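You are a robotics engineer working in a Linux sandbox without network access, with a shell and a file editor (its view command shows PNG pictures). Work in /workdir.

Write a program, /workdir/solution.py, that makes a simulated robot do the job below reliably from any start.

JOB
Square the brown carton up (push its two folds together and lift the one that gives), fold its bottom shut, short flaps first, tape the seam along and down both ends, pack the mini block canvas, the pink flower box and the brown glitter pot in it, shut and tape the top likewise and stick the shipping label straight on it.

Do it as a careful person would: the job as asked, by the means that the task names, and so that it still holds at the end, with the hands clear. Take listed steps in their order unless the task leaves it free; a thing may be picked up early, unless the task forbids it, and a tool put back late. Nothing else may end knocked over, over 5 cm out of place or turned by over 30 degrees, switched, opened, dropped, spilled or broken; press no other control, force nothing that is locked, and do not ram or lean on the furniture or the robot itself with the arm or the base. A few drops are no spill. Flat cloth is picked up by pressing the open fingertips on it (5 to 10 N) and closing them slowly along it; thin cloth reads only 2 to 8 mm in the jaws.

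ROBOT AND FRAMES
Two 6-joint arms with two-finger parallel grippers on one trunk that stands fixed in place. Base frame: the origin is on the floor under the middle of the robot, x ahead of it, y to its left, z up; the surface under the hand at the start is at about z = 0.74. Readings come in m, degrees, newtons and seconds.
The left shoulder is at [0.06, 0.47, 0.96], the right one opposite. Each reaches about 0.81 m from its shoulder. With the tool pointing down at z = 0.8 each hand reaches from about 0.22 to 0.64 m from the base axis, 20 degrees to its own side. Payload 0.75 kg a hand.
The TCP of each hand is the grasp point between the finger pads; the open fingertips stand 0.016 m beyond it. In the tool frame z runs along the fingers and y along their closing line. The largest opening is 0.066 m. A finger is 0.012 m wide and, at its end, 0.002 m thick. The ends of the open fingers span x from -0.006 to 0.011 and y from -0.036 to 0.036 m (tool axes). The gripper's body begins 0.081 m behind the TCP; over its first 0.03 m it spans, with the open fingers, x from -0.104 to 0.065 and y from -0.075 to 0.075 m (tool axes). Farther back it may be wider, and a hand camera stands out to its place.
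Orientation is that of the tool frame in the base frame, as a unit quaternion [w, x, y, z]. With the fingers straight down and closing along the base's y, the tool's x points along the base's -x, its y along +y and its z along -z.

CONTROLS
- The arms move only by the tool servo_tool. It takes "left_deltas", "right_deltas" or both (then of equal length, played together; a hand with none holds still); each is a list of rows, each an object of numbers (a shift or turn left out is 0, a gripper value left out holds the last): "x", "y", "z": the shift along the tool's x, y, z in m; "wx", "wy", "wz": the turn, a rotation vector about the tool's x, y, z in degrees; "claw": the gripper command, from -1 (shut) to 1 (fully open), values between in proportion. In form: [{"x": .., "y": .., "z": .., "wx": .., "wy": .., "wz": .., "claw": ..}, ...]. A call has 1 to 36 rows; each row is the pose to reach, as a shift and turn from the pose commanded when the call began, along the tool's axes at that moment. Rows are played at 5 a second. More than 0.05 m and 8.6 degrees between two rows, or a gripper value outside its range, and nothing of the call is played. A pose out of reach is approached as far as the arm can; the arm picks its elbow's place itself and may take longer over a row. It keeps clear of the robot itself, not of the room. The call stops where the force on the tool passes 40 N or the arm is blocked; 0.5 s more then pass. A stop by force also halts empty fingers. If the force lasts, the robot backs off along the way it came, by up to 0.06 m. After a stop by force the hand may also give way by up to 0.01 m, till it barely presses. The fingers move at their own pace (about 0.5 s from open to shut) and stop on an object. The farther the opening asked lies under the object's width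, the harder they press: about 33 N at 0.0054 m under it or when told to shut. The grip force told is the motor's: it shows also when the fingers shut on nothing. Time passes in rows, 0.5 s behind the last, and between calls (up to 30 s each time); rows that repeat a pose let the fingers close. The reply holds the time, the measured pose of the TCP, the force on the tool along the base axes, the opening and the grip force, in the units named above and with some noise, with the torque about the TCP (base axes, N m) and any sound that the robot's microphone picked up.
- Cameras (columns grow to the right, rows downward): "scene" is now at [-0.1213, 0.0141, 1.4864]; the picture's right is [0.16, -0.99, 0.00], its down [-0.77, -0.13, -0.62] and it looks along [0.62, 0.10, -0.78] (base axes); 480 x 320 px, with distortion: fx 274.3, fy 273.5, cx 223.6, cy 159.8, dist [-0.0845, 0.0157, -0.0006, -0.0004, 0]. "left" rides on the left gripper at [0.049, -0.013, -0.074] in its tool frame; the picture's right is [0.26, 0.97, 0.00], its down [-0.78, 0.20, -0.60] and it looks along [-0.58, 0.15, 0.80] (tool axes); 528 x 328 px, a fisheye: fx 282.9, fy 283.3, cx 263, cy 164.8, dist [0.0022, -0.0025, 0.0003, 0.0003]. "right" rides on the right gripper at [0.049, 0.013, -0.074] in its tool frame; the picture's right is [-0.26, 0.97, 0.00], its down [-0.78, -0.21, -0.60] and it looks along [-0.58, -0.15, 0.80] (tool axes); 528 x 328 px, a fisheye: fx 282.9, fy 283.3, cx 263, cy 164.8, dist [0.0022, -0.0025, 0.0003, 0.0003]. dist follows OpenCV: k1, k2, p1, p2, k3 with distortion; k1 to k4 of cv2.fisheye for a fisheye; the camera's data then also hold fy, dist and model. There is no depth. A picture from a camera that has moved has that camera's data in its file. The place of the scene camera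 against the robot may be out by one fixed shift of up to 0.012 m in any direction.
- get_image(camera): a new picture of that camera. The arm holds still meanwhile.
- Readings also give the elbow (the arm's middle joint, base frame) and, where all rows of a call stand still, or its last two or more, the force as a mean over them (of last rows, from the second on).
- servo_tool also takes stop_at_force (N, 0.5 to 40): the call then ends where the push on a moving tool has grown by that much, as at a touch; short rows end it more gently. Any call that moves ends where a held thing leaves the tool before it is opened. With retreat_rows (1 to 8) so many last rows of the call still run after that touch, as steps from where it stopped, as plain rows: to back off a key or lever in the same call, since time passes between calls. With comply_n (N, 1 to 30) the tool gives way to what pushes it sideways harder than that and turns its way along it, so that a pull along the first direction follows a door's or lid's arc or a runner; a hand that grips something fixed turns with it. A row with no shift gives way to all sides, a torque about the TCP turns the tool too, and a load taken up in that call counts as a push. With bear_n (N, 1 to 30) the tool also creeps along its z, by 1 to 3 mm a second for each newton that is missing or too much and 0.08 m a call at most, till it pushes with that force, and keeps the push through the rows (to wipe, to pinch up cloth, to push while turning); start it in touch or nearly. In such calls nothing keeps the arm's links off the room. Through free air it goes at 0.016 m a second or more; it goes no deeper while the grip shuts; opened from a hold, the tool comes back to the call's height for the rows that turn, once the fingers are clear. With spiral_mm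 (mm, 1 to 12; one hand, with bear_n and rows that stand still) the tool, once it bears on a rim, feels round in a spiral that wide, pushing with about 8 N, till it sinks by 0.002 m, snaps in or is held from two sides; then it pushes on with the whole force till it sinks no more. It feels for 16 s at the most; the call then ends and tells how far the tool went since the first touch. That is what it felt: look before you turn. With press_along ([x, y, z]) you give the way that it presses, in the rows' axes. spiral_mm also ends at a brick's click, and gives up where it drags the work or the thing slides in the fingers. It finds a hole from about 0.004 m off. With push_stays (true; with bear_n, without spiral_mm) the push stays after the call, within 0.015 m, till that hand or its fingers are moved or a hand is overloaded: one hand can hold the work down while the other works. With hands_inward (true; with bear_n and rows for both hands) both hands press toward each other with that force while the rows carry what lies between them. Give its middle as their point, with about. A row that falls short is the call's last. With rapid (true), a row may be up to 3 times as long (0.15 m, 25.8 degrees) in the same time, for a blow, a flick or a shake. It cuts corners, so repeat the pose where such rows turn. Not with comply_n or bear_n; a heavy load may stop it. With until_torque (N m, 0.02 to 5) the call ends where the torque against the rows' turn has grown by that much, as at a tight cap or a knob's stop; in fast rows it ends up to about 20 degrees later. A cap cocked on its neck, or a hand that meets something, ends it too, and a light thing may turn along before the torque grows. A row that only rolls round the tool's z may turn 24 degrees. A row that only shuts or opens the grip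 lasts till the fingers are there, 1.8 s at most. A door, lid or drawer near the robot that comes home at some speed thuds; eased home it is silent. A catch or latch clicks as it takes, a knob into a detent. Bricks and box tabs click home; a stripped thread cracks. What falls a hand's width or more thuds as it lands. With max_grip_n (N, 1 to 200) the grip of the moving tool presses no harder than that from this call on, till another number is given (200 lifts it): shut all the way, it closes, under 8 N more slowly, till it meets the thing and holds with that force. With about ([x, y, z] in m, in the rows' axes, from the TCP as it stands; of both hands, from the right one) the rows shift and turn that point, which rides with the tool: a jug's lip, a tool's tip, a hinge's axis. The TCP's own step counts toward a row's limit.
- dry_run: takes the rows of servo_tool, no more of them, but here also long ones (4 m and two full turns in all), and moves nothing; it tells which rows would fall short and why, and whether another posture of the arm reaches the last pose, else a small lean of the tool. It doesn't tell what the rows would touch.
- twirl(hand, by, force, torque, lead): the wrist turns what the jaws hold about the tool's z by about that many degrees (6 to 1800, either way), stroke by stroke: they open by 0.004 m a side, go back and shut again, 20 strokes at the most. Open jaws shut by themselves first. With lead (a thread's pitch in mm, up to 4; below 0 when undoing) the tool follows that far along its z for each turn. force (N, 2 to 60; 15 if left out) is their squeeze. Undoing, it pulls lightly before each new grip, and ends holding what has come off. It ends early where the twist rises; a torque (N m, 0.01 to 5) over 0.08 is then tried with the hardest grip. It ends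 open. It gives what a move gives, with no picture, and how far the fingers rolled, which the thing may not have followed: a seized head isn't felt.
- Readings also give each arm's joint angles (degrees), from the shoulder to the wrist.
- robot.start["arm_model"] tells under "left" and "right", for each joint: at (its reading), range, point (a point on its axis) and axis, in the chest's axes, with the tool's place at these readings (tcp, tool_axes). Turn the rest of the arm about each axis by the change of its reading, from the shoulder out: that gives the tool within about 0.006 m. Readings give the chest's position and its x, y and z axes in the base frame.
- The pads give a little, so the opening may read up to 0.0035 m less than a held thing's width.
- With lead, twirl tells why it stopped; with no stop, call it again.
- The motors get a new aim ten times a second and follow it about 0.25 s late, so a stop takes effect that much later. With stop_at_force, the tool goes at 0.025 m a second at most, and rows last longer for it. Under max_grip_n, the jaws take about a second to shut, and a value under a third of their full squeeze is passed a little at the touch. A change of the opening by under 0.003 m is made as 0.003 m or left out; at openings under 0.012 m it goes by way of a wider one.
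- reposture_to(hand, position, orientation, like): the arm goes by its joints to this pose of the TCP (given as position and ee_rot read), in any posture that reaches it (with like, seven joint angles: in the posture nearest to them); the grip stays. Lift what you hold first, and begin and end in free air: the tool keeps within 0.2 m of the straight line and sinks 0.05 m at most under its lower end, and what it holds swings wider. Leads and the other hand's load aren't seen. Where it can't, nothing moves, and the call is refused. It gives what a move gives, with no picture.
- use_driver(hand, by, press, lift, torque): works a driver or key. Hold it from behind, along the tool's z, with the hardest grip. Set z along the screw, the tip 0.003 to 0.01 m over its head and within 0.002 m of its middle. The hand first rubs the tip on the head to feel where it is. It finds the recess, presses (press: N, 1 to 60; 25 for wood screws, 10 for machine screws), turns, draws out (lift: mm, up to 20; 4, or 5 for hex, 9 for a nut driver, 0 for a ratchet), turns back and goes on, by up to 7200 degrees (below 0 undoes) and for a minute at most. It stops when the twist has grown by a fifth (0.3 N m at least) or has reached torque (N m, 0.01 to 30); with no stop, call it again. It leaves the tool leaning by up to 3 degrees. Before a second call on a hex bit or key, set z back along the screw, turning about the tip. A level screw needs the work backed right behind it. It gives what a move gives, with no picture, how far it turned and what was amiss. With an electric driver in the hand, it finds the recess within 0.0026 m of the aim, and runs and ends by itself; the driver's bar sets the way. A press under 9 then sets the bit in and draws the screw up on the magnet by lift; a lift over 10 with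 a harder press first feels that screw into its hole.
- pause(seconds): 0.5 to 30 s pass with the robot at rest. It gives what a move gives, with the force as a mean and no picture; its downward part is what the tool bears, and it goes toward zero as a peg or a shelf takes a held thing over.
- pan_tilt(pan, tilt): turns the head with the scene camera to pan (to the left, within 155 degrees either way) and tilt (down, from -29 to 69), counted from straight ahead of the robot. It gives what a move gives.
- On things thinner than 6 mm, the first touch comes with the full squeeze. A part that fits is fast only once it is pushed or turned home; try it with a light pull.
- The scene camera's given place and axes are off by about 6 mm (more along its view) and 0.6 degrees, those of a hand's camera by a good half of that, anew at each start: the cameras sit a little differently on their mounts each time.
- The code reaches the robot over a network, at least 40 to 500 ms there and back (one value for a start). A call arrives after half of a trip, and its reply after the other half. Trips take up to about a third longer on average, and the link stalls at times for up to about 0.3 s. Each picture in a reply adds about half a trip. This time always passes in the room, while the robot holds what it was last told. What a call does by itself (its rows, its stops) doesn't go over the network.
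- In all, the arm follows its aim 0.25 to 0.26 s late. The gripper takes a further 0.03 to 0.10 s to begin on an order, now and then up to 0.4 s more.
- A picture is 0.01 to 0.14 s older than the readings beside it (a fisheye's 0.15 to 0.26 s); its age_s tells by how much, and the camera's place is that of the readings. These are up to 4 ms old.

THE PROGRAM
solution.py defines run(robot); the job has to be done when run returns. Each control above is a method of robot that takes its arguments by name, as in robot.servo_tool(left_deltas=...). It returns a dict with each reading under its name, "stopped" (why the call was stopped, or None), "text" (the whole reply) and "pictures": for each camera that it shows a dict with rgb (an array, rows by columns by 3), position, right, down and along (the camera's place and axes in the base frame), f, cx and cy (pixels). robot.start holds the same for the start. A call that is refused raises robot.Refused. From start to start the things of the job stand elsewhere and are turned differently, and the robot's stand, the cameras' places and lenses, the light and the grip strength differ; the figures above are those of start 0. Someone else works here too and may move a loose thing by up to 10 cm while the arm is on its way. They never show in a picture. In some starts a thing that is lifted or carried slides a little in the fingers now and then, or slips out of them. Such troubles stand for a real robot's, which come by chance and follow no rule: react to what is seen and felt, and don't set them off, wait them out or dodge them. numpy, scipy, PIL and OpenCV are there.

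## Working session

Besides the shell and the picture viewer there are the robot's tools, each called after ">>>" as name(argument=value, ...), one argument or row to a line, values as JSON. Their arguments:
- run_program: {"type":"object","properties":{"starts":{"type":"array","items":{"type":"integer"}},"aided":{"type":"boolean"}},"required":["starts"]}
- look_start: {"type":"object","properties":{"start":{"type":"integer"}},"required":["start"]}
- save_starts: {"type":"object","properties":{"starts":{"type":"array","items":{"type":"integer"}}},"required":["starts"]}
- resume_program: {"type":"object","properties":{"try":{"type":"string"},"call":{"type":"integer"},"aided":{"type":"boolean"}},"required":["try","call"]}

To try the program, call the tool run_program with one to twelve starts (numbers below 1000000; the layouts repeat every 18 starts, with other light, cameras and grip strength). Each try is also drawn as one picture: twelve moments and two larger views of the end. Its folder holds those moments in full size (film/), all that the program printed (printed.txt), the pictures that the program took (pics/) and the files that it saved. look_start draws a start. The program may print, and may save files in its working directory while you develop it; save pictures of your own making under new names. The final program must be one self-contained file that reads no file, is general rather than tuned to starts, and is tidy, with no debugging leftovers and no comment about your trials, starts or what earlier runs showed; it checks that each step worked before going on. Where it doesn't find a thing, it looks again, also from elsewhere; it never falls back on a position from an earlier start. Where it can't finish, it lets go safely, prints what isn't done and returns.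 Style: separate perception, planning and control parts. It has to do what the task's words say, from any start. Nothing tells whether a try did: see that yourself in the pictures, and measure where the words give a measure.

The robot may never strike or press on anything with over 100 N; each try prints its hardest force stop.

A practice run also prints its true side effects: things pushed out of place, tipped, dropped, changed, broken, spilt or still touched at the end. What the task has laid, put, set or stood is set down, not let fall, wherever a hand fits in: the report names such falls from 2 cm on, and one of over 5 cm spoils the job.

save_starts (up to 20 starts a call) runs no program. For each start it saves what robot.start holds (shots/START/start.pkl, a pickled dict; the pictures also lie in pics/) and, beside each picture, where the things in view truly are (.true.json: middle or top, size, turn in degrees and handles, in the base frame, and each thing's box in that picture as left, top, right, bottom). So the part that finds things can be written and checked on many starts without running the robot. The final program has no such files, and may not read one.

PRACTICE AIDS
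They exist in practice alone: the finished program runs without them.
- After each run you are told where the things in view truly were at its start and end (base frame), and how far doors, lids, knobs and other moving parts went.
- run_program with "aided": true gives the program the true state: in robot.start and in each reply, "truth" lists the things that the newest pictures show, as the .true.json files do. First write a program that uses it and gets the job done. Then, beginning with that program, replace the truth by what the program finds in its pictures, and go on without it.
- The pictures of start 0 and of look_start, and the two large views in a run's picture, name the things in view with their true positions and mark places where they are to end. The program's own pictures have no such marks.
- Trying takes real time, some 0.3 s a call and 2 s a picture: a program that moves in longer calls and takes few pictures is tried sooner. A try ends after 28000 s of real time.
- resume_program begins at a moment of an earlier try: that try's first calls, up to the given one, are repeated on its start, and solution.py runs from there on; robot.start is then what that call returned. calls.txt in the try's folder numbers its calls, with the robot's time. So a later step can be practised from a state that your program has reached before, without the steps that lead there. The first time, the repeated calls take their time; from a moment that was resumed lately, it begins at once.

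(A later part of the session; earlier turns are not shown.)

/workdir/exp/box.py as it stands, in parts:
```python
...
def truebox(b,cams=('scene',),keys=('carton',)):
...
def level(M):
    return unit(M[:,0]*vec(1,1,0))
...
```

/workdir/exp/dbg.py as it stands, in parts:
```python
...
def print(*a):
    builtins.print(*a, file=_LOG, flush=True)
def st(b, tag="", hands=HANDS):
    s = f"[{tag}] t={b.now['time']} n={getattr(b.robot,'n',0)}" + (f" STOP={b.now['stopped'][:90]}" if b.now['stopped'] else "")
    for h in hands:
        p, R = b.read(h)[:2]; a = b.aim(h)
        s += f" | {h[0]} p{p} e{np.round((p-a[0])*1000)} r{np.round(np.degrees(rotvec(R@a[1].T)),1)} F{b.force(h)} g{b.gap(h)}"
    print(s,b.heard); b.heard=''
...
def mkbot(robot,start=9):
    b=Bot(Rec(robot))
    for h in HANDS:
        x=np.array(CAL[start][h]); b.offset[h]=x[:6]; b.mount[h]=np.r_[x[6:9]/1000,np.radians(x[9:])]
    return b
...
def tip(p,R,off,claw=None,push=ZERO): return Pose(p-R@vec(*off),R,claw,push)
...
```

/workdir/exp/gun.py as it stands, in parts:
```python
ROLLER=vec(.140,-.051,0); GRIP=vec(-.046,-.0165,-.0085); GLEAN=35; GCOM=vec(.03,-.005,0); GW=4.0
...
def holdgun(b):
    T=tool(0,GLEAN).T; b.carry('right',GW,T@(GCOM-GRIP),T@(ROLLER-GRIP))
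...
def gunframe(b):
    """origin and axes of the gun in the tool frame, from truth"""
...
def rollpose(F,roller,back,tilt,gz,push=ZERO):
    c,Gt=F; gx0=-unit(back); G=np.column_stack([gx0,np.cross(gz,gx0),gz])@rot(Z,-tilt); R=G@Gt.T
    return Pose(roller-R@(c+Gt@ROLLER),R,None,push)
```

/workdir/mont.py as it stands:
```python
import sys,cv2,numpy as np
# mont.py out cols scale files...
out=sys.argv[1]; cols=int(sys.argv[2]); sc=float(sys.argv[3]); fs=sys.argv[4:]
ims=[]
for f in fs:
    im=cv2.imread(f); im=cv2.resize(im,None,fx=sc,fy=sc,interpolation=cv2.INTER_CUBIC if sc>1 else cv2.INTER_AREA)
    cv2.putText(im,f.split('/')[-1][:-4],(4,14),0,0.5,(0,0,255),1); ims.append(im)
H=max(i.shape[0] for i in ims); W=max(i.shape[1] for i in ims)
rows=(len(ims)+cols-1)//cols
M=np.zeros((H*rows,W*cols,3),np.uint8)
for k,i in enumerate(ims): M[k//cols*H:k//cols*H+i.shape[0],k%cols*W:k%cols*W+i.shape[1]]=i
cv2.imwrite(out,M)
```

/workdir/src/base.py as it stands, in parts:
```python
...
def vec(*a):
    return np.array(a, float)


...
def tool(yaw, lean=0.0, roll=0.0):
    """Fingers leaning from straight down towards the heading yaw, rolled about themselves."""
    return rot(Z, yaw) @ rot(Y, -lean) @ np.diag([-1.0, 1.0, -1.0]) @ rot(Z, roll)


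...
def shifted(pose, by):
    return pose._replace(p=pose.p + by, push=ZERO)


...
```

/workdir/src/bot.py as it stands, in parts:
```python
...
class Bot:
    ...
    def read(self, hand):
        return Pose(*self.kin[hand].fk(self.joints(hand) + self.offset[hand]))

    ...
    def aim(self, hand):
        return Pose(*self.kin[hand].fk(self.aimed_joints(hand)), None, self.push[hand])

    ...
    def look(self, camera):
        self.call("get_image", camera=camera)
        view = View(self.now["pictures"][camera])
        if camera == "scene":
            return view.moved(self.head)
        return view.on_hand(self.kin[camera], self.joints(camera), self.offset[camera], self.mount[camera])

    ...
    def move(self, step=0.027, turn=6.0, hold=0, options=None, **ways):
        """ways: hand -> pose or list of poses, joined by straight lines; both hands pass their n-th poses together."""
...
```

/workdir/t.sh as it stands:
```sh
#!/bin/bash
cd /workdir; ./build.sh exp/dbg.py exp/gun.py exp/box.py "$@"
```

```bash
cd /workdir; cat exp/gun.py; cat exp/box.py; cat exp/e18.py; cat exp/e19.py; cat sim.py; tail -12 runs/044_start9/calls.txt | cut -c1-200
```

```text
ROLLER=vec(.140,-.051,0); GRIP=vec(-.046,-.0165,-.0085); GLEAN=35; GCOM=vec(.03,-.005,0); GW=4.0
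def gunpose(roller,back,tilt,gz,push=ZERO):
    gz=unit(gz); gx0=-unit(back); G=np.column_stack([gx0,np.cross(gz,gx0),gz])@rot(Z,-tilt)
    return Pose(roller+G@(GRIP-ROLLER), G@tool(0,GLEAN),None,push)
def campose(h,eye,at,roll=0):
    d=unit(at-eye); s=SIDE[h]
    yaw=math.degrees(math.atan2(d[1],d[0])); lean=math.degrees(math.acos(-d[2]))
    R=tool(yaw,lean,roll); c=unit(vec(-.42,.14*s,.9)); ax=np.cross(c,Z)
    R=R@rot(ax,math.degrees(math.acos(c[2])))
    return Pose(eye-R@vec(.049,-.013*s,-.074),R)
def holdgun(b):
    T=tool(0,GLEAN).T; b.carry('right',GW,T@(GCOM-GRIP),T@(ROLLER-GRIP))
def truegun(b):
    if fake(b): return vec(.464,-.511,.769),10
    for cam in ('right','scene'):
        b.look(cam); g=truth(b,'red tape gun')
        if g: return np.array(g['centre']),g['yaw']
    return vec(.464,-.511,.769),10
def inhand(b):
    if fake(b): return ZERO
    c,_=truegun(b); P=b.read('right'); d=-(tool(0,GLEAN)@P.R.T@(c-P.p))-GRIP; print('   in hand',np.round(d*1000)); return d
def takegun(b,lift=.1):
    b.approach(right=[Pose(vec(.40,-.54,.90),tool(10,35),.6)])
    for k in range(4):
        c,yaw=truegun(b); G=rot(Z,yaw); h=c+G@GRIP; R=tool(yaw,GLEAN)
        b.move(right=Pose(h+Z*.05,R,.6))
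        b.move(right=Pose(h,R),step=.015,hold=2)
        b.grip('right',-1,4); holdgun(b)
        s=b.move(right=Pose(h+Z*lift,R),step=.015); st(b,'lift',['right'])
        if not s:
            d=inhand(b)
            if np.abs(d).max()<.005: return
            b.move(right=Pose(h+Z*max(d[2],0),R),step=.012)
        b.carry('right'); b.grip('right',.6,3); b.move(right=Pose(h+Z*.12,R))
    raise Exception('no gun')
def gunframe(b):
    """origin and axes of the gun in the tool frame, from truth"""
    if fake(b): return -tool(0,GLEAN).T@GRIP,tool(0,GLEAN).T
    for cam in ('right','scene'):
        b.look(cam); g=truth(b,'red tape gun')
        if g: break
    P=b.read('right'); c=P.R.T@(g['centre']-P.p); d=P.R.T@(np.array(g['centre'])-g['handles'][0])
    lean=math.degrees(math.atan2(d[2],-d[0])); G=tool(0,lean).T
    print('   gun lean',round(lean,1),'tcp',np.round(-G.T@c*1000)); return c,G
def rollpose(F,roller,back,tilt,gz,push=ZERO):
    c,Gt=F; gx0=-unit(back); G=np.column_stack([gx0,np.cross(gz,gx0),gz])@rot(Z,-tilt); R=G@Gt.T
    return Pose(roller-R@(c+Gt@ROLLER),R,None,push)
LOCAL={'':(0,-.08175,0),' back wall':(0,.08175,0),' left wall':(.11175,0,0),' right wall':(-.11175,0,0)}
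PIV={}
for e,u in (('bottom',-1),('top',1)):
    PIV.update({f' front {e} flap':(0,-.08175,u*.0555),f' back {e} flap':(0,.08175,u*.0555),f' left {e} flap':(.11175,0,u*.052),f' right {e} flap':(-.11175,0,u*.052)})
def truebox(b,cams=('scene',),keys=('carton',)):
    if fake(b) and hasattr(b,'expect'): return b.expect
    T={}
    for c in cams:
        b.look(c); T.update({t['name']:t for t in b.now.get('truth',[])})
    A,B=[],[]; s=''
    for n,t in sorted(T.items()):
        k=n.replace('brown carton','')
        if k in LOCAL: A.append(LOCAL[k]); B.append(t['centre'])
        if k in PIV: A.append(PIV[k]); B.append(t['pivot'])
        if 'now' in t: s+=f" {''.join(w[0] if w!='bottom' else 'B' for w in k.split())}={t['now']:.0f}"
    A,B=np.array(A),np.array(B)
    M=Rot.align_vectors(B-B.mean(0),A-A.mean(0))[0].as_matrix(); c=B.mean(0)-M@A.mean(0)
    print('    box',c,'a',M[:,0],'u',M[:,2],'res',round(np.abs(A@M.T+c-B).max(),4),s, [t for n,t in T.items() if 'tape' in n and 'gun' not in n])
    b.now['truth']=list(T.values())
    return c,M
both=lambda f: {h:f(h) for h in HANDS}
def level(M):
    return unit(M[:,0]*vec(1,1,0))
def square(b,A,e,goal,ge):
    """A: middle of the left fold; e: direction to the right fold"""
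    gl,gr=.005,.0155
    OL,OR=(.002,-gl/2-.002,.014),(.002,gr/2+.002,.014)
    yaw=lambda e: bearing(e)+90
    L=lambda A,e,d,z,lean=30: tip(vec(*(A+e*d)[:2],z),rot(Z,yaw(e))@rot(X,-lean)@tool(0),OL,claw_for(gl))
    RR=lambda A,e,d,z,lean=30: tip(vec(*(A+e*d)[:2],z),rot(Z,yaw(e))@rot(X,lean)@tool(0),OR,claw_for(gr))
    def arc(A,e,th,push,lean=30,radial=False):
        a=math.radians(th); p=vec(.22+.16*math.cos(a),.16*math.sin(a)); p=p-unit(p-vec(.22*radial,0))*push
        return RR(A,e,p[0],.7435+p[1],lean)
    b.move(left=L(A,e,-.01,.80),right=RR(A,e,.39,.80))
    b.move(left=L(A,e,-.007,.7465),right=RR(A,e,.387,.7495),step=.015,hold=2); st(b,'down')
    b.move(left=L(A,e,.008,.7465),right=RR(A,e,.355,.7505),step=.004,hold=2); st(b,'sq')
    b.move(left=[L(A,e,.008,.7465)]*2,right=[RR(A,e,.352,.765),RR(A,e,.35,.785)],step=.005,hold=2); st(b,'lift')
    assert ang(b)>6
    l,r=[],[]
    for th in np.arange(20,96,5):
        t=np.clip((th-30)/50,0,1); At=A+(goal-A)*t; et=unit(e+(ge-e)*t)
        l.append(L(At,et,.004,np.interp(th,[20,30,80,95],[.750,.759,.759,.754]),np.interp(th,[55,85],[30,42]))); r.append(arc(At,et,th,.012))
    b.move(left=l,right=r,step=.012,hold=2); st(b,'open')
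    assert ang(b)>70
    A,e=goal,ge; b.expect=(A+e*.11+vec(.025,0,.8235),np.column_stack([-e,Z,np.cross(-e,Z)]))
    b.move(right=arc(A,e,100,.010,radial=True),step=.008)
    P=b.aim('left'); b.move(left=[shifted(P,-e*.04+Z*.04),shifted(P,-e*.16+Z*.18)])
    lean=lambda t: np.interp(t,[100,140],[30,10])
    b.move(right=[arc(A,e,t,.008,lean(t),True) for t in np.arange(100,141,4)],step=.012,hold=3); st(b,'over',['right']); ang(b)
    b.move(right=[arc(A,e,t,-.003,lean(t),True) for t in np.arange(140,99,-4)]+[arc(A,e,90,-.03,30,True)],step=.012,hold=1); st(b,'back',['right']); ang(b)
    b.move(right=shifted(b.aim('right'),e*.08+Z*.03))
def hug(c,M,at,side,off,force,x):
    """x: direction of the hand camera"""
    a=M[:,0]*side; z=unit(-a+x*(.3 if side<0 else .1)); R=frame(z,np.cross(z,x))
    return Pose(c+M@vec(0,*at)+a*(.1135+off)-R@vec(.002,0,.016),R,1,-a*force)
def turn1(b,goal,ga):
    c,M=truebox(b); a=level(M); M=np.column_stack([a,Z,np.cross(a,Z)]); c=vec(c[0],c[1]-.004,.8235)
    P=lambda c,M,off,F=0: {h:hug(c,M,(.035,0),SIDE[h],off,F,M[:,2]) for h in HANDS}
    dy=wrap(bearing(ga)-bearing(a)); S=(-.004,7)
    way=[P(c+Z*.06,M,.05),P(c,M,.02),P(c,M,0),P(c,M,*S)]
    for t in np.linspace(0,1,10):
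        Mt=rot(Z,dy*t)@rot(a,90*t)@M; ct=c+(goal-c)*t; ct[2]=.74+.03+.0835*abs(Mt[2,1])+.1355*abs(Mt[2,2])
        way.append(P(ct,Mt,*S))
    ct[2]=.8755; b.expect=(ct,Mt); way+=[P(ct,Mt,*S),P(ct,Mt,0),P(ct,Mt,.02),P(ct+Z*.03,Mt,.06)]
    W=lambda i,j: {h:[w[h] for w in way[i:j]] for h in HANDS}
    b.approach(**W(0,99)); st(b,'appr')
    b.move(**W(1,2),hold=1); b.move(**W(2,4),step=.006,hold=2); st(b,'hug'); truebox(b)
    b.move(**W(4,5),step=.01); b.move(**W(5,14),step=.02,turn=5,hold=2); st(b,'turned'); truebox(b)
    b.move(**W(14,15),step=.006,hold=2); st(b,'set')
    b.move(**W(15,17),step=.008); b.move(**W(17,18)); st(b,'free')
def shorts(b,top,wait,H=.8755+.052):
    c,M=truebox(b); a=level(M); hd=bearing(a)
    def P(h,th,r=.062,lean=45,off=.002,F=0):
        s=SIDE[h]; t=math.radians(th); d=-a*s*math.sin(t)+Z*math.cos(t); o=a*s*math.cos(t)+Z*math.sin(t)
        p=vec(c[0],c[1],H)+a*s*.11175+d*r+o*off
        return tip(p,tool(hd+90+90*s,lean),(np.interp(th,[20,70],[-.003,.0065]),0,.016),1,-o*F*min(1,th/20))
    b.approach(**both(lambda h:[P(h,0,off=.03),P(h,45),P(h,90),P(h,140,.03,30)])); st(b,'appr')
    rr=lambda t: np.interp(t,[70,120],[.062,.04]); ll=lambda t:np.interp(t,[90,135,155],[45,30,22])
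    b.move(**both(lambda h:[P(h,t,rr(t),ll(t),F=.28/rr(t)) for t in range(0,top+1,5)]),step=.01,hold=2); st(b,top); truebox(b)
    for w in wait:
        b.move(**both(lambda h:P(h,top,rr(top),ll(top),F=.28/rr(top))),step=.01)
        b.call('pause',seconds=w); truebox(b)
        b.move(**both(lambda h:[P(h,t,rr(t),ll(t)) for t in range(top,49,-10)]),step=.01,hold=2); st(b,'rel'); truebox(b)
    b.move(**both(lambda h:shifted(b.aim(h),a*SIDE[h]*.08+Z*.06)))
def longs(b,H=.8755+.0555):
    c,M=truebox(b); a=level(M); f=np.cross(a,Z); hd=bearing(a); o=vec(c[0],c[1],H)
    def P(h,th,r=.062,off=.002,F=0):
        s=SIDE[h]; t=math.radians(th); d=-f*s*math.sin(t)+Z*math.cos(t); out=f*s*math.cos(t)+Z*math.sin(t)
        p=o+f*s*.08175+d*r+out*off; F=-out*F*min(1,th/20)
        if h=='right': return tip(p+a*.03,tool(hd-90,45),(np.interp(th,[20,70],[-.003,.0065]),0,.016),1,F)
        return tip(p+a*.03,tool(hd+180-10,62),(0.003,0,.014),-1,F)
    b.approach(left=[shifted(P('left',0,off=.035),a*.09+Z*.03),P('left',0,off=.035),P('left',90)],right=[shifted(P('right',0,off=.04),Z*.06),P('right',0),P('right',90)]); st(b,'appr')
    b.move(**both(lambda h:P(h,0,off=.025))); st(b,'ready')
    for t0 in (0,30,60):
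        b.move(**both(lambda h:[P(h,t,F=6) for t in range(t0,t0+31,5)]),step=.008,hold=2); st(b,t0+30); truebox(b)
    b.move(**both(lambda h:P(h,93,F=8)),step=.01,hold=2); st(b,93); truebox(b)
    b.move(**both(lambda h:[P(h,t) for t in range(90,29,-10)]),step=.01,hold=2); st(b,'rel'); truebox(b)
    b.move(right=shifted(b.aim('right'),-f*.05-a*.1+Z*.08),left=shifted(b.aim('left'),f*.02+a*.05+Z*.08))
def press(b,TOP=.9345,s=.07):
    c,M=truebox(b); a=level(M); o=vec(c[0],c[1],TOP)
    L=lambda z,F=0: tip(o+a*s+Z*z,tool(bearing(a)+180,55),(.0065,0,.016),1,-Z*F)
    b.approach(left=[L(.10),L(0)]); b.move(left=L(.055))
    b.move(left=[L(.02,5),L(0,13)],step=.008,hold=2); st(b,'pressed',['left']); truebox(b)
    return L
def run(robot):
    b=mkbot(robot); robot=b.robot; holdgun(b)
    c,M=truebox(b); a=level(M); TOP=.9345; o=vec(c[0],c[1],TOP); gz=np.cross(Z,a); F=gunframe(b)
    P=lambda s,z,t,Fa=0,Fz=0: rollpose(F,o+a*s+Z*z,a,t,gz,a*Fa+Z*Fz)
    def go(tag,*w,step=.006,look=True):
        b.move(right=[P(*x) for x in w],step=step,turn=4,hold=2); st(b,tag,['right'])
        cc,Gt=gunframe(b); Q=b.read('right'); r=Q.p+Q.R@(cc+Gt@ROLLER)-o; print('      roller',np.round(vec(r@a,r@gz,r[2])*1000),'cmd',w[-1])
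    go('front',(-.15,-.045,88),step=.015); b.look('left')
    go('touch',(-.1255,-.045,88),(-.1255,-.045,88,6))
    go('up',(-.1255,-.02,88,6,2)); truebox(b)
    go('up',(-.1255,-.005,88,5,3),(-.1255,.022,85,0,3)); b.look('left')
    go('edge',(-.095,.022,83,2)); b.look('left')
    go('down',(-.09,.012,83,2,-10))
    go('along',(-.05,.012,83,2,-10)); b.look('left')
    go('along',(-.01,.012,83,2,-10)); b.look('left'); truebox(b)
def run(robot):
    b=mkbot(robot); robot=b.robot
    b.call('pan_tilt',pan=-10,tilt=48)
    square(b,vec(.41,.02,0),-Y,vec(.40,-.075,0),-Y)
    turn1(b,vec(.39,-.17,0),heading(110))
    shorts(b,135,(1,10,30))
    longs(b)
    L=press(b)
    for w in (10,30,30):
        b.move(left=L(0,17),step=.008); b.call('pause',seconds=w); b.move(left=L(.055),step=.008,hold=3); truebox(b)
"""kinematic stand-in for the robot: checks reach and row limits of a program"""
from tools import *
import runpy,os
class Fake:
    class Refused(Exception): pass
    def __init__(s,start):
        s.start=start; s.now=dict(start); s.K={h:Kin(h) for h in HANDS}; s.pose={}; s.q={}; s.t=0
        for h in HANDS:
            s.q[h]=np.array(start[h+'_joint angles'])[[0,1,3,4,5,6]]; s.q[h]=s.q[h]-s.sag(h); s.pose[h]=s.K[h].fk(s.q[h])
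    def sag(s,h): return vec(0,.156,.12,.6,.45,0)*s.K[h].weight(s.q[h])
    def out(s):
        for h in HANDS:
            q=s.q[h]+s.sag(h); p,R=s.K[h].fk(q); r=Rot.from_matrix(R).as_quat()
            s.now.update({h+'_position':list(p),h+'_ee_rot':[r[3],*r[:3]],h+'_joint angles':[q[0],q[1],0,*q[2:]],h+'_ft_force':[0,0,0],h+'_ft_torque':[0,0,0],'time':round(s.t,1)})
        return dict(s.now)
    def servo_tool(s,**k):
        for h in HANDS:
            rows=k.get(h+'_deltas')
            if not rows: continue
            p0,R0=s.pose[h]
            for r in rows:
                p=p0+R0@vec(*[r.get(a,0) for a in 'xyz']); R=R0@from_rotvec(np.radians([r.get(a,0) for a in('wx','wy','wz')]))
                assert np.linalg.norm(p-s.pose[h][0])<.05 and np.degrees(np.linalg.norm(rotvec(R@s.pose[h][1].T)))<8.6,'row too long'
                q,m=s.K[h].ik(p,R,s.q[h])
                if np.abs(q-s.q[h]).max()>25 or m<0: print('WARN',h,p.round(3),q.round(),s.q[h].round(),round(m))
                s.q[h]=q; s.pose[h]=(p,R)
            n=len(rows)
        s.t+=n*.2+.7
        return s.out()
    def get_image(s,camera): return {'text':'','pictures':pickle.load(open('/workdir/shots/9/start.pkl','rb'))['pictures'],'truth':s.start.get('truth') or rec('/workdir/runs/024_start9')[-1][2]['truth']}
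    def pause(s,**k): return s.out()
    def pan_tilt(s,**k): return s.out()
if __name__=='__main__':
    a=sys.argv[1] if len(sys.argv)>1 else '9'
    if a.isdigit(): start=pickle.load(open(f'shots/{a}/start.pkl','rb'))
    else:
        start={}
        for n,k,o in [r for r in rec(a) if r[0]!='note'][:int(sys.argv[2])+1 if len(sys.argv)>2 else None]: start.update({a:v for a,v in o.items() if a!='truth' or v})
    os.makedirs('/tmp/f',exist_ok=True); os.chdir('/tmp/f'); f=Fake(start)
    runpy.run_path('/workdir/solution.py')['run'](f); print('ok',round(f.t),'s')
110 292.5 s servo_tool
111 292.7 s get_image
112 293.0 s get_image
113 295.1 s servo_tool
114 295.2 s get_image
115 297.8 s servo_tool
116 298.0 s get_image
117 298.2 s get_image
118 300.8 s servo_tool
119 301.0 s get_image
120 301.2 s get_image
121 301.5 s get_image
```

```bash
cd /workdir
cat runs/044_start9/log.txt | cut -c1-240; ls runs/044_start9/pics; python3 mont.py v/a.png 2 1.3 $(ls runs/044_start9/pics/*.png | tail -4)
```

```text
    box [ 0.412 -0.146  0.876] a [-0.322  0.947  0.   ] u [-0.002 -0.001 -1.   ] res 0.0006  bBf=90 bw=90 fBf=90 ftf=-0 lBf=90 ltf=-0 lw=90 rBf=90 rw=90 []
   gun lean 26.7 tcp [-45. -17.  -9.]
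[front] t=280.5 n=3 | r p[ 0.477 -0.311  1.076] e[-1.  0. -0.] r[ 0.5 -0.6  0.2] F[10.7  3.6 -3.4] g0.0217 
   gun lean 26.9 tcp [-44. -18.  -8.]
      roller [-149.   -3.  -44.] cmd (-0.15, -0.045, 88)
[touch] t=283.7 n=6 | r p[ 0.468 -0.282  1.077] e[-1.  6.  1.] r[ 1.6 -1.   1.2] F[-4.9 -9.5 -3.2] g0.0223 heard: rip
   gun lean 26.1 tcp [-44. -19.  -8.]
      roller [-118.   -3.  -42.] cmd (-0.1255, -0.045, 88, 6)
[up] t=286.2 n=8 | r p[ 0.467 -0.28   1.105] e[-2.  8.  4.] r[ 2.9 -1.1  0.5] F[  6.1  -5.2 -11.1] g0.0226 heard: rip
   gun lean 26.7 tcp [-44. -21.  -8.]
      roller [-114.   -7.  -13.] cmd (-0.1255, -0.02, 88, 6, 2)
    box [ 0.412 -0.146  0.876] a [-0.324  0.946 -0.002] u [-0.002 -0.003 -1.   ] res 0.0007  bBf=90 bw=90 fBf=90 ftf=-0 lBf=90 ltf=-0 lw=90 rBf=90 rw=90 []
[up] t=289.5 n=11 | r p[ 0.466 -0.278  1.151] e[-0.  1.  7.] r[ 1.3 -1.6  0.6] F[ 3.9 -1.  -8.9] g0.0217 heard: rip
   gun lean 25.9 tcp [-46. -18.  -8.]
      roller [-123.   -4.   28.] cmd (-0.1255, 0.022, 85, 0, 3)
[edge] t=292.5 n=14 | r p[ 0.45  -0.235  1.144] e[-4.  8. -1.] r[2.6 0.  0.5] F[-5.5 -7.1 -7.1] g0.0217 
   gun lean 26.3 tcp [-46. -17.  -9.]
      roller [-79.   0.  21.] cmd (-0.095, 0.022, 83, 2)
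[down] t=295.1 n=17 | r p[ 0.451 -0.236  1.135] e[-2.  3.  0.] r[ 1.6 -0.2  0.3] F[ 3.9  4.  16.9] g0.0217 heard: rip
   gun lean 25.8 tcp [-45. -16.  -9.]
      roller [-81.   2.  12.] cmd (-0.09, 0.012, 83, 2, -10)
[along] t=297.8 n=19 | r p[ 0.439 -0.202  1.135] e[-1. -1.  0.] r[-0.4 -0.9  0.2] F[-2.7 -6.4  9.8] g0.0217 heard: rip
   gun lean 25.7 tcp [-46. -17.  -8.]
      roller [-53.   2.  12.] cmd (-0.05, 0.012, 83, 2, -10)
[along] t=300.8 n=22 | r p[ 0.426 -0.165  1.135] e[-1. -2.  0.] r[-0.6 -1.   0.5] F[-0.8 -7.3  9.5] g0.0217 heard: rip
   gun lean 25.0 tcp [-45. -16.  -8.]
      roller [-14.   4.  12.] cmd (-0.01, 0.012, 83, 2, -10)
    box [ 0.42  -0.143  0.876] a [-0.323  0.946 -0.   ] u [-0.008 -0.003 -1.   ] res 0.0007  bBf=90 bw=90 fBf=90 ftf=-5 lBf=91 ltf=-0 lw=90 []
123_scene.json
123_scene.png
124_right.json
124_right.png
126_right.json
126_right.png
127_left.json
127_left.png
129_right.json
129_right.png
131_right.json
131_right.png
132_scene.json
132_scene.png
134_right.json
134_right.png
135_left.json
135_left.png
137_right.json
137_right.png
138_left.json
138_left.png
140_right.json
140_right.png
142_right.json
142_right.png
143_left.json
143_left.png
145_right.json
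145_right.png
146_left.json
146_left.png
147_scene.json
147_scene.png
```

View /workdir/v/a.png

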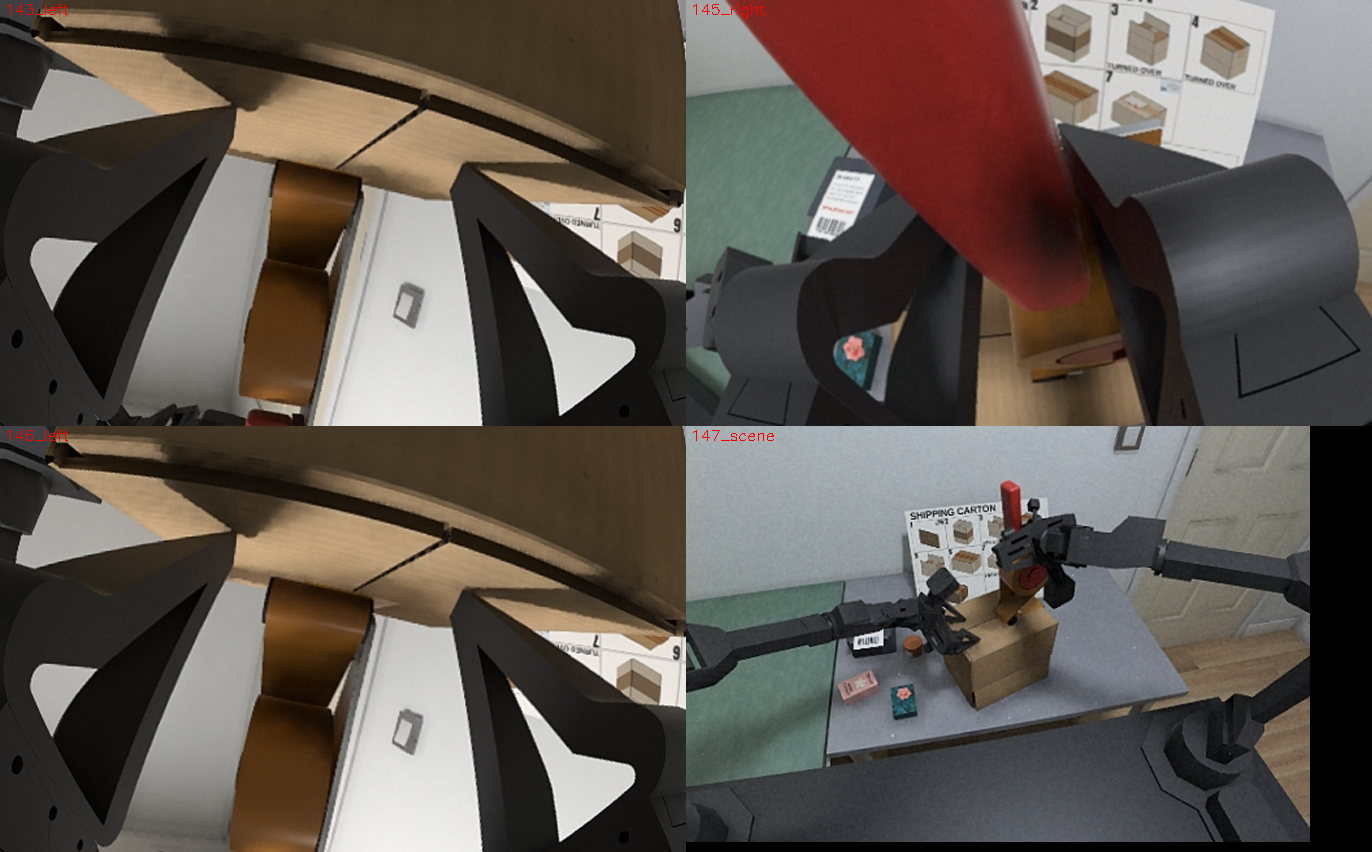

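```bash
cd /workdir; ls v | head -80; ls runs; cat tools.py | head -40
```

```text
a.png
all0.png
all1.png
b.png
bot_old.py
lay.png
s0.png
002_start1
003_start0
004_start6
005_start6
006_start0
006_start9
007_start0
007_start9
008_start9
009_start9
010_start9
011_start9
012_start9
013_start9
014_start9
015_start9
016_start9
017_start4
017_start9
018_start9
019_start9
020_start9
021_start9
022_start9
023_start9
024_start9
025_start9
026_start9
027_start9
028_start9
029_start9
030_start9
031_start9
032_start9
033_start9
034_start9
035_start9
036_start9
037_start9
038_start9
039_start9
040_start9
041_start9
042_start9
043_start9
044_start9
import sys,json,glob,pickle; sys.path.insert(0,'/workdir/src')
from base import *
np.set_printoptions(precision=4, suppress=True, linewidth=200)
def load(png):
    d=json.load(open(png[:-4]+'.json')); d['rgb']=cv2.imread(png)[:,:,::-1].copy(); return View(d)
def ortho(v,z,c,size,res=0.0005,yaw=0,grid=0.02):
    n=(np.array(size)/res).astype(int)
    a,b=np.meshgrid((np.arange(n[0])-n[0]/2)*res,-(np.arange(n[1])-n[1]/2)*res)
    P=np.array([c[0],c[1],z])+a[...,None]*heading(yaw)+b[...,None]*heading(yaw+90)
    uv=v.project(P).astype(np.float32)
    im=cv2.remap(v.rgb[:,:,::-1],uv[...,0],uv[...,1],cv2.INTER_CUBIC)
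    if grid:
        for i in range(-30,31):
            for j in range(-30,31):
                x=int(n[0]/2+i*grid/res); y=int(n[1]/2+j*grid/res)
                cv2.circle(im,(x,y),3 if i==j==0 else (2 if i%5==0 or j%5==0 else 1),(255,0,0),-1)
    return im
def last(k=-1): return sorted(glob.glob('/workdir/runs/*'),key=lambda s:(int(s.split('/')[-1].split('_')[0]),s))[k]
def rec(run):
    out=[]
    with open(run+'/rec.pkl','rb') as f:
        while True:
            try: out.append(pickle.load(f))
            except EOFError: return out
```

```bash
cd /workdir; for r in 008 009 010; do ls runs/${r}_start9/pics/*.png | wc -l; done; python3 mont.py v/a.png 4 0.7 $(ls runs/008_start9/pics/*.png runs/009_start9/pics/*.png | grep -v scene | head -24)
```

```text
11
12
15
```

View /workdir/v/a.png

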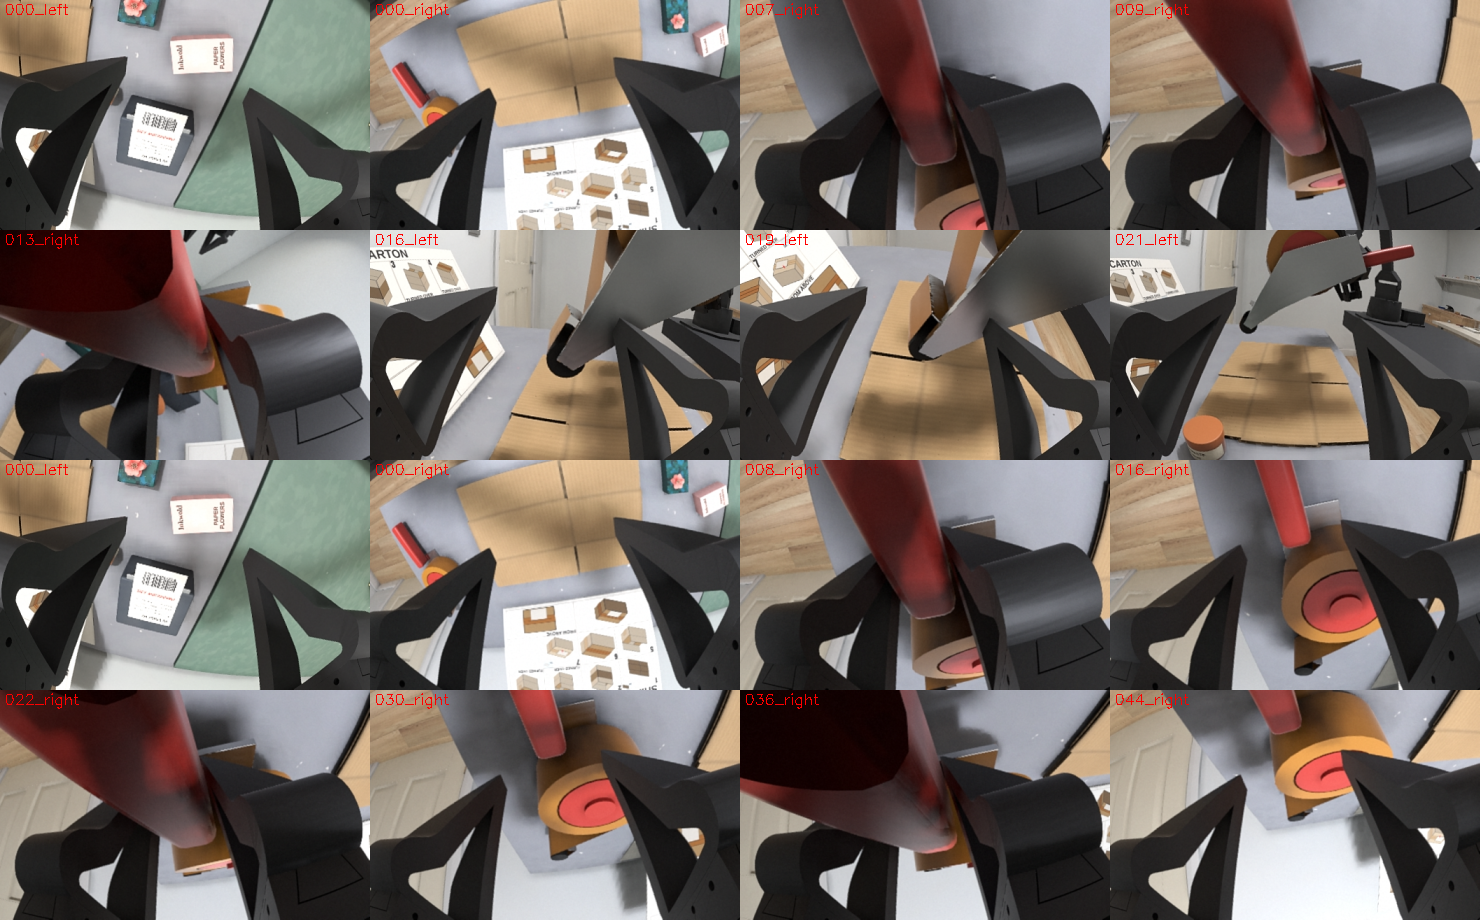

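```bash
cd /workdir; python3 - <<'EOF'
import cv2,numpy as np
a=cv2.imread('runs/008_start9/pics/016_left.png')[0:230,200:430]
b=cv2.imread('runs/008_start9/pics/019_left.png')[0:230,200:430]
c=cv2.imread('runs/008_start9/pics/021_left.png')[0:165,150:315]
im=np.hstack([cv2.resize(x,(600,600),interpolation=cv2.INTER_CUBIC) for x in (a,b,c)])
cv2.imwrite('v/a.png',im)
EOF
```

```text
(no output)
```

View /workdir/v/a.png

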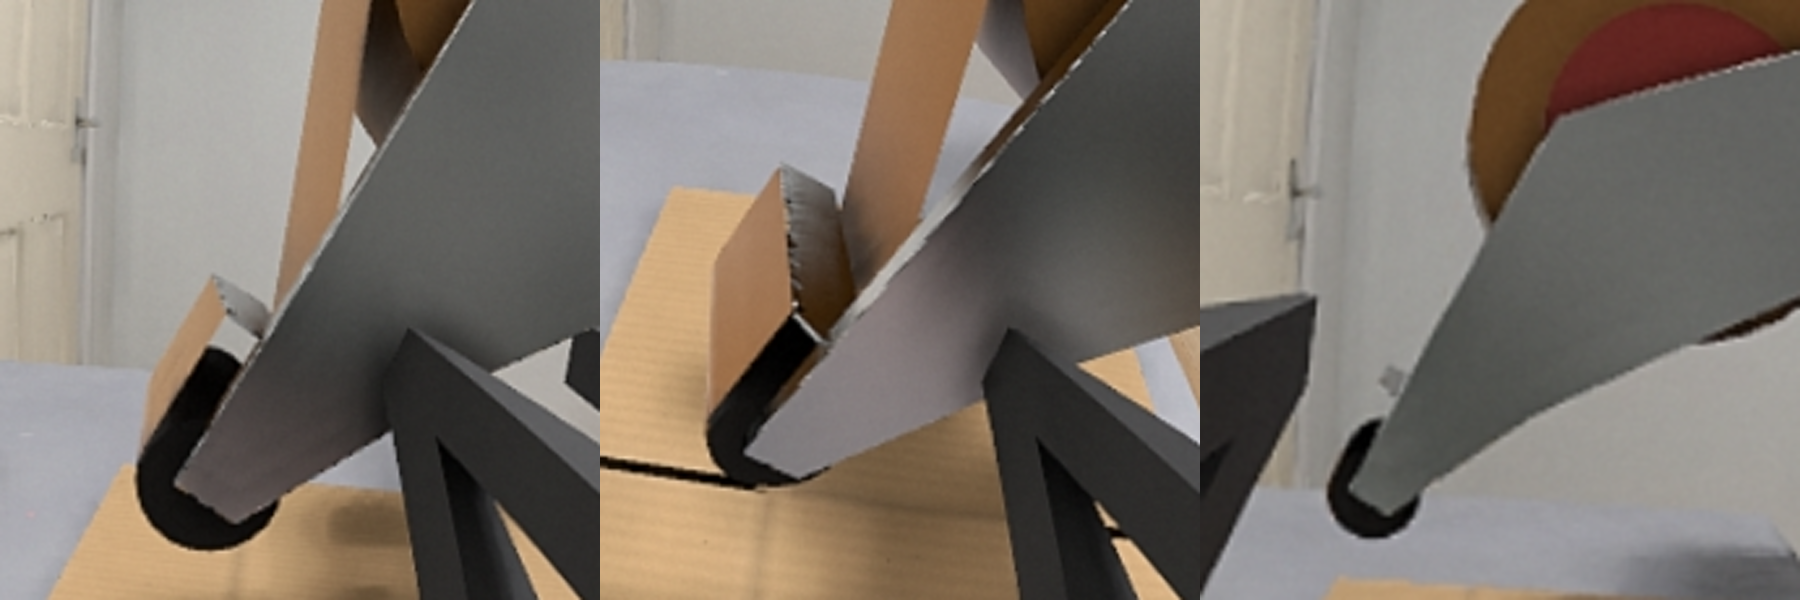

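```bash
cd /workdir; cat > exp/e20.py <<'EOF'
def run(robot):
    b=mkbot(robot); robot=b.robot; holdgun(b)
    c,M=truebox(b); a=level(M); TOP=.9345; o=vec(c[0],c[1],TOP); gz=np.cross(Z,a); F=gunframe(b); f=-gz
    P=lambda s,z,t,Fa=0,Fz=0: rollpose(F,o+a*s+Z*z,a,t,gz,a*Fa+Z*Fz)
    def go(tag,*w,step=.006,look=True):
        b.move(right=[P(*x) for x in w],step=step,turn=4,hold=2); st(b,tag)
        cc,Gt=gunframe(b); Q=b.read('right'); r=Q.p+Q.R@(cc+Gt@ROLLER)-o; print('      roller',np.round(vec(r@a,r@gz,r[2])*1000),'cmd',w[-1])
    go('along',(-.012,.012,83,0,-10))
    L=lambda s,n,z,F=0,hd=80: tip(o+a*s+f*n+Z*z,tool(hd+180,58),(.0065,0,.014),-1,-Z*F)
    b.move(left=shifted(b.aim('left'),Z*.03),step=.01); truebox(b)
    b.move(left=[L(.075,.058,.03)]); b.move(left=[L(.075,.058,0),L(.075,.058,0,12)],step=.008,hold=2); st(b,'held'); truebox(b)
    go('along',(.05,.012,83,2,-10),(.10,.012,83,2,-10)); b.look('left'); truebox(b)
    go('edge',(.105,.012,80,2,-3),(.12,.014,80,2),(.145,.005,80,2)); truebox(b)
    for s,z in ((.158,-.02),(.160,-.04),(.158,-.055),(.152,-.068),(.147,-.08)):
        go('down',(s,z,80,1,-2)); truebox(b)
    go('out',(.20,-.05,80),step=.012); truebox(b); b.look('left')
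EOF
./t.sh exp/e20.py; python3 sim.py runs/044_start9 22 | tail -5
```

```text
ok 28 s
```

>>> resume_program(
  try="044_start9",
  call=118,
  aided=true,
)

```text
start 9: the program ran to its end; ended at 335 s after 35 calls; force stops 0; side effects: order carton back bottom is still touched; tape gun is still touched; picture: runs/045_start9/film.png
truly, at the start (base frame, m): brown carton middle [0.435, -0.09, 0.742], turned -90.0 degrees; mini block canvas middle [0.35, 0.1, 0.757], turned -87.0 degrees; brown carton inside top [0.385, -0.09, 0.823], turned -90.0 degrees; pink flower box middle [0.408, 0.21, 0.757], turned -159.0 degrees; brown glitter pot middle [0.517, 0.065, 0.76], turned 143.0 degrees; shipping label middle [0.545, 0.175, 0.815], turned -90.0 degrees; label feeder middle [0.571, 0.175, 0.777], turned -90.0 degrees; brown carton left bottom flap middle [0.343, -0.06, 0.748], turned to 0.0 degrees (shut 90.0, open 0.0); brown carton back bottom flap middle [0.339, -0.25, 0.751], turned to 0.0 degrees (shut 90.0, open 0.0); brown carton front bottom flap middle [0.339, -0.09, 0.742], turned to 0.0 degrees (shut 90.0, open 0.0); brown carton left wall middle [0.435, -0.06, 0.748], turned to 2.0 degrees (shut 90.0, open 0.0); brown carton back wall middle [0.435, -0.25, 0.751], turned to 178.0 degrees (shut 90.0, open 0.0); brown carton left top flap middle [0.527, -0.06, 0.748], turned to 0.0 degrees (shut 90.0, open 0.0); brown carton front top flap middle [0.531, -0.09, 0.742], turned to 0.0 degrees (shut 90.0, open 0.0); brown carton back top flap middle [0.531, -0.25, 0.751], turned to 0.0 degrees (shut 90.0, open 0.0)
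truly, at the end (base frame, m): brown carton middle [0.352, -0.167, 0.876], turned -71.0 degrees; mini block canvas middle [0.35, 0.1, 0.757], turned -87.0 degrees; pink flower box middle [0.408, 0.21, 0.757], turned -159.0 degrees; shipping label middle [0.545, 0.175, 0.815], turned -90.0 degrees; brown carton left bottom flap middle [0.408, -0.073, 0.925], turned to 90.8 degrees (shut 90.0, open 0.0); red tape gun middle [0.359, 0.025, 1.032], turned -97.0 degrees; brown carton back bottom flap middle [0.47, -0.127, 0.929], turned to 90.3 degrees (shut 90.0, open 0.0); brown carton left wall middle [0.394, -0.034, 0.874], turned to 89.7 degrees (shut 90.0, open 0.0); brown carton back wall middle [0.507, -0.114, 0.872], turned to 90.3 degrees (shut 90.0, open 0.0); brown carton front bottom flap middle [0.392, -0.153, 0.931], turned to 90.3 degrees (shut 90.0, open 0.0); brown carton left top flap middle [0.392, -0.035, 0.782], turned to -0.4 degrees (shut 90.0, open 0.0); brown carton right wall middle [0.467, -0.246, 0.874], turned to 89.7 degrees (shut 90.0, open 0.0); brown carton front top flap middle [0.347, -0.169, 0.78], turned to -5.4 degrees (shut 90.0, open 0.0); label feeder middle [0.571, 0.175, 0.777], turned -90.0 degrees; carton leaflet middle [0.759, -0.17, 0.873], turned -90.0 degrees
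truly, parts that move: brown carton left bottom flap turns from 90 (shut) to 0 (open) degrees: 0 at the start, 0 to 90.8 on the way, 90.8 at the end; brown carton back bottom flap turns from 90 (shut) to 0 (open) degrees: 0 at the start, 0 to 90.4 on the way, 90.3 at the end; brown carton front bottom flap turns from 90 (shut) to 0 (open) degrees: 0 at the start, 0 to 90.4 on the way, 90.3 at the end; brown carton left wall turns from 90 (shut) to 0 (open) degrees: 2 at the start, 2 to 89.7 on the way, 89.7 at the end; brown carton back wall turns from 90 (shut) to 0 (open) degrees: 178 at the start, 90.3 to 178 on the way, 90.3 at the end; brown carton left top flap turns from 90 (shut) to 0 (open) degrees: 0 at the start, -0.4 to 0 on the way, -0.4 at the end; brown carton front top flap turns from 90 (shut) to 0 (open) degrees: 0 at the start, -11.6 to 0 on the way, -5.4 at the end; brown carton back top flap turns from 90 (shut) to 0 (open) degrees: 0 at the start, 0 to 0 on the way, 0 at the end
```

```bash
cd /workdir; R=runs/045_start9; cut -c1-250 $R/log.txt | grep -v "gun lean"; python3 - <<'EOF'
import cv2,glob,numpy as np
fs=sorted(glob.glob('runs/045_start9/pics/*scene.png'))[-10:]
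ims=[cv2.resize(cv2.imread(f)[40:240,130:330],None,fx=1.8,fy=1.8,interpolation=cv2.INTER_CUBIC) for f in fs]
cv2.imwrite('v/a.png',np.vstack([np.hstack(ims[:5]),np.hstack(ims[5:])]))
EOF
```

```text
    box [ 0.42  -0.143  0.876] a [-0.323  0.946  0.001] u [-0.008 -0.002 -1.   ] res 0.0008  bBf=90 bw=90 fBf=90 ftf=-5 lBf=91 ltf=-0 lw=90 rBf=91 rw=90 []
[along] t=303.3 n=3 | l p[ 0.385 -0.068  0.949] e[ 0.  0. -1.] r[0.  0.4 0.2] F[ 1.9 -0.7 22.6] g0.0657 | r p[ 0.436 -0.164  1.133] e[ 1. -1. -2.] r[ 0.3  0.8 -0.7] F[-2.6 -3.6 10.5] g0.0217 
      roller [-12.   3.  10.] cmd (-0.012, 0.012, 83, 0, -10)
    box [ 0.423 -0.142  0.875] a [-0.322  0.947 -0.001] u [-0.01  -0.005 -1.   ] res 0.0005  bBf=90 bw=90 fBf=90 ftf=-8 lBf=91 ltf=-0 lw=90 []
[held] t=309.7 n=8 | l p[ 0.455 -0.044  0.948] e[3. 1. 1.] r[-0.1 -0.1 -0.4] F[ 5.  -4.  25.1] g0.0 | r p[ 0.438 -0.165  1.132] e[ 2. -2. -3.] r[ 0.3  0.8 -0.8] F[-1.2 -1.7 10.2] g0.0217 
    box [ 0.429 -0.14   0.874] a [-0.323  0.946 -0.001] u [-0.014 -0.005 -1.   ] res 0.0006  bBf=90 bw=90 fBf=90 ftf=-12 lBf=91 ltf=-0 lw=90 []
[along] t=315.1 n=10 | l p[ 0.456 -0.043  0.948] e[5. 2. 1.] r[-0.2 -0.1 -0.2] F[ 3.8 -3.4 25.6] g0.0 | r p[ 0.389 -0.043  1.111] e[-10.  14. -24.] r[0.8 3.9 0.2] F[-3.  -5.5 -4.5] g0.0217 heard: rip, snap
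      roller [124.  17. -11.] cmd (0.1, 0.012, 83, 2, -10)
    box [ 0.43  -0.14   0.874] a [-0.324  0.946 -0.   ] u [-0.024 -0.008 -1.   ] res 0.0008  bBf=90 bw=90 fBf=90 ftf=-6 lBf=91 ltf=-0 lw=90 rw=90 []
[edge] t=319.1 n=14 | l p[ 0.456 -0.043  0.948] e[5. 2. 1.] r[-0.2 -0.1 -0.2] F[ 5.6 -3.3 26.3] g0.0 | r p[0.375 0.005 1.129] e[-7. 10.  1.] r[3.3 2.1 0.2] F[ -3.9 -12.1  -7.8] g0.0217 
      roller [170.   7.   6.] cmd (0.145, 0.005, 80, 2)
    box [ 0.43  -0.14   0.874] a [-0.324  0.946 -0.   ] u [-0.024 -0.008 -1.   ] res 0.0008  bBf=90 bw=90 fBf=90 ftf=-6 lBf=91 ltf=-0 lw=90 rw=90 []
[down] t=321.7 n=17 | l p[ 0.456 -0.043  0.948] e[5. 2. 1.] r[-0.2 -0.1 -0.2] F[ 6.1 -3.3 26.1] g0.0 | r p[0.372 0.015 1.1  ] e[-5.  8. -3.] r[ 2.1  1.8 -0. ] F[0.9 0.7 0.8] g0.0217 
      roller [175.   8. -24.] cmd (0.158, -0.02, 80, 1, -2)
    box [ 0.43  -0.14   0.874] a [-0.324  0.946 -0.   ] u [-0.024 -0.008 -1.   ] res 0.0009  bBf=90 bw=90 fBf=90 ftf=-6 lBf=91 ltf=-0 lw=90 rBf=91 rw=90 []
[down] t=324.2 n=20 | l p[ 0.456 -0.043  0.948] e[5. 2. 1.] r[-0.2 -0.1 -0.2] F[ 5.3 -3.  25.8] g0.0 | r p[0.371 0.016 1.082] e[-5.  8. -1.] r[ 1.5  2.  -0.1] F[ 1.2  0.2 -0.2] g0.0217 
      roller [177.   9. -42.] cmd (0.16, -0.04, 80, 1, -2)
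    box [ 0.43  -0.14   0.874] a [-0.324  0.946 -0.   ] u [-0.024 -0.008 -1.   ] res 0.0008  bBf=90 bw=90 fBf=90 ftf=-6 lBf=91 ltf=-0 lw=90 rw=90 []
[down] t=326.4 n=23 | l p[ 0.456 -0.043  0.948] e[5. 2. 1.] r[-0.2 -0.1 -0.2] F[ 4.8 -3.7 26. ] g0.0 | r p[0.37  0.015 1.065] e[-7.  8. -3.] r[1.6 2.3 0. ] F[-0.5 -0.4  0.2] g0.0217 
      roller [175.  11. -58.] cmd (0.158, -0.055, 80, 1, -2)
    box [ 0.43  -0.14   0.874] a [-0.324  0.946 -0.   ] u [-0.024 -0.008 -1.   ] res 0.0008  bBf=90 bw=90 fBf=90 ftf=-5 lBf=91 ltf=-0 lw=90 rw=90 []
[down] t=328.8 n=26 | l p[ 0.456 -0.043  0.948] e[5. 2. 1.] r[-0.2 -0.1 -0.2] F[ 4.4 -3.8 24.3] g0.0 | r p[0.369 0.015 1.06 ] e[-10.  14.   5.] r[2.5 1.4 0.5] F[ 3.3 16.7  3.3] g0.0217 
      roller [178.  10. -64.] cmd (0.152, -0.068, 80, 1, -2)
    box [ 0.43  -0.14   0.874] a [-0.323  0.946 -0.   ] u [-0.024 -0.008 -1.   ] res 0.0006  bBf=90 bw=90 fBf=90 ftf=-5 lBf=91 ltf=-0 lw=90 rw=90 []
[down] t=331.0 n=29 | l p[ 0.456 -0.043  0.948] e[5. 2. 1.] r[-0.2 -0.1 -0.2] F[ 4.7 -4.3 24.8] g0.0 | r p[0.367 0.014 1.06 ] e[-13.  17.  17.] r[3.7 0.6 1.4] F[ 3.3 16.4  6. ] g0.0217 
      roller [181.  13. -63.] cmd (0.147, -0.08, 80, 1, -2)
    box [ 0.43  -0.14   0.874] a [-0.323  0.946 -0.   ] u [-0.024 -0.008 -1.   ] res 0.0006  bBf=90 bw=90 fBf=90 ftf=-5 lBf=91 ltf=-0 lw=90 rw=90 []
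[out] t=333.8 n=32 | l p[ 0.456 -0.043  0.948] e[5. 2. 1.] r[-0.2  0.  -0.4] F[ 4.2 -3.7 25.3] g0.0 | r p[0.362 0.049 1.075] e[-2.  2.  1.] r[ 1.6  1.3 -0.3] F[ -3.8 -14.4  -6.7] g0.0217 
      roller [210.  11. -48.] cmd (0.2, -0.05, 80)
    box [ 0.43  -0.14   0.874] a [-0.325  0.946 -0.   ] u [-0.024 -0.008 -1.   ] res 0.0008  bBf=90 bw=90 fBf=90 ftf=-5 lBf=91 ltf=-0 lw=90 rw=90 []
```

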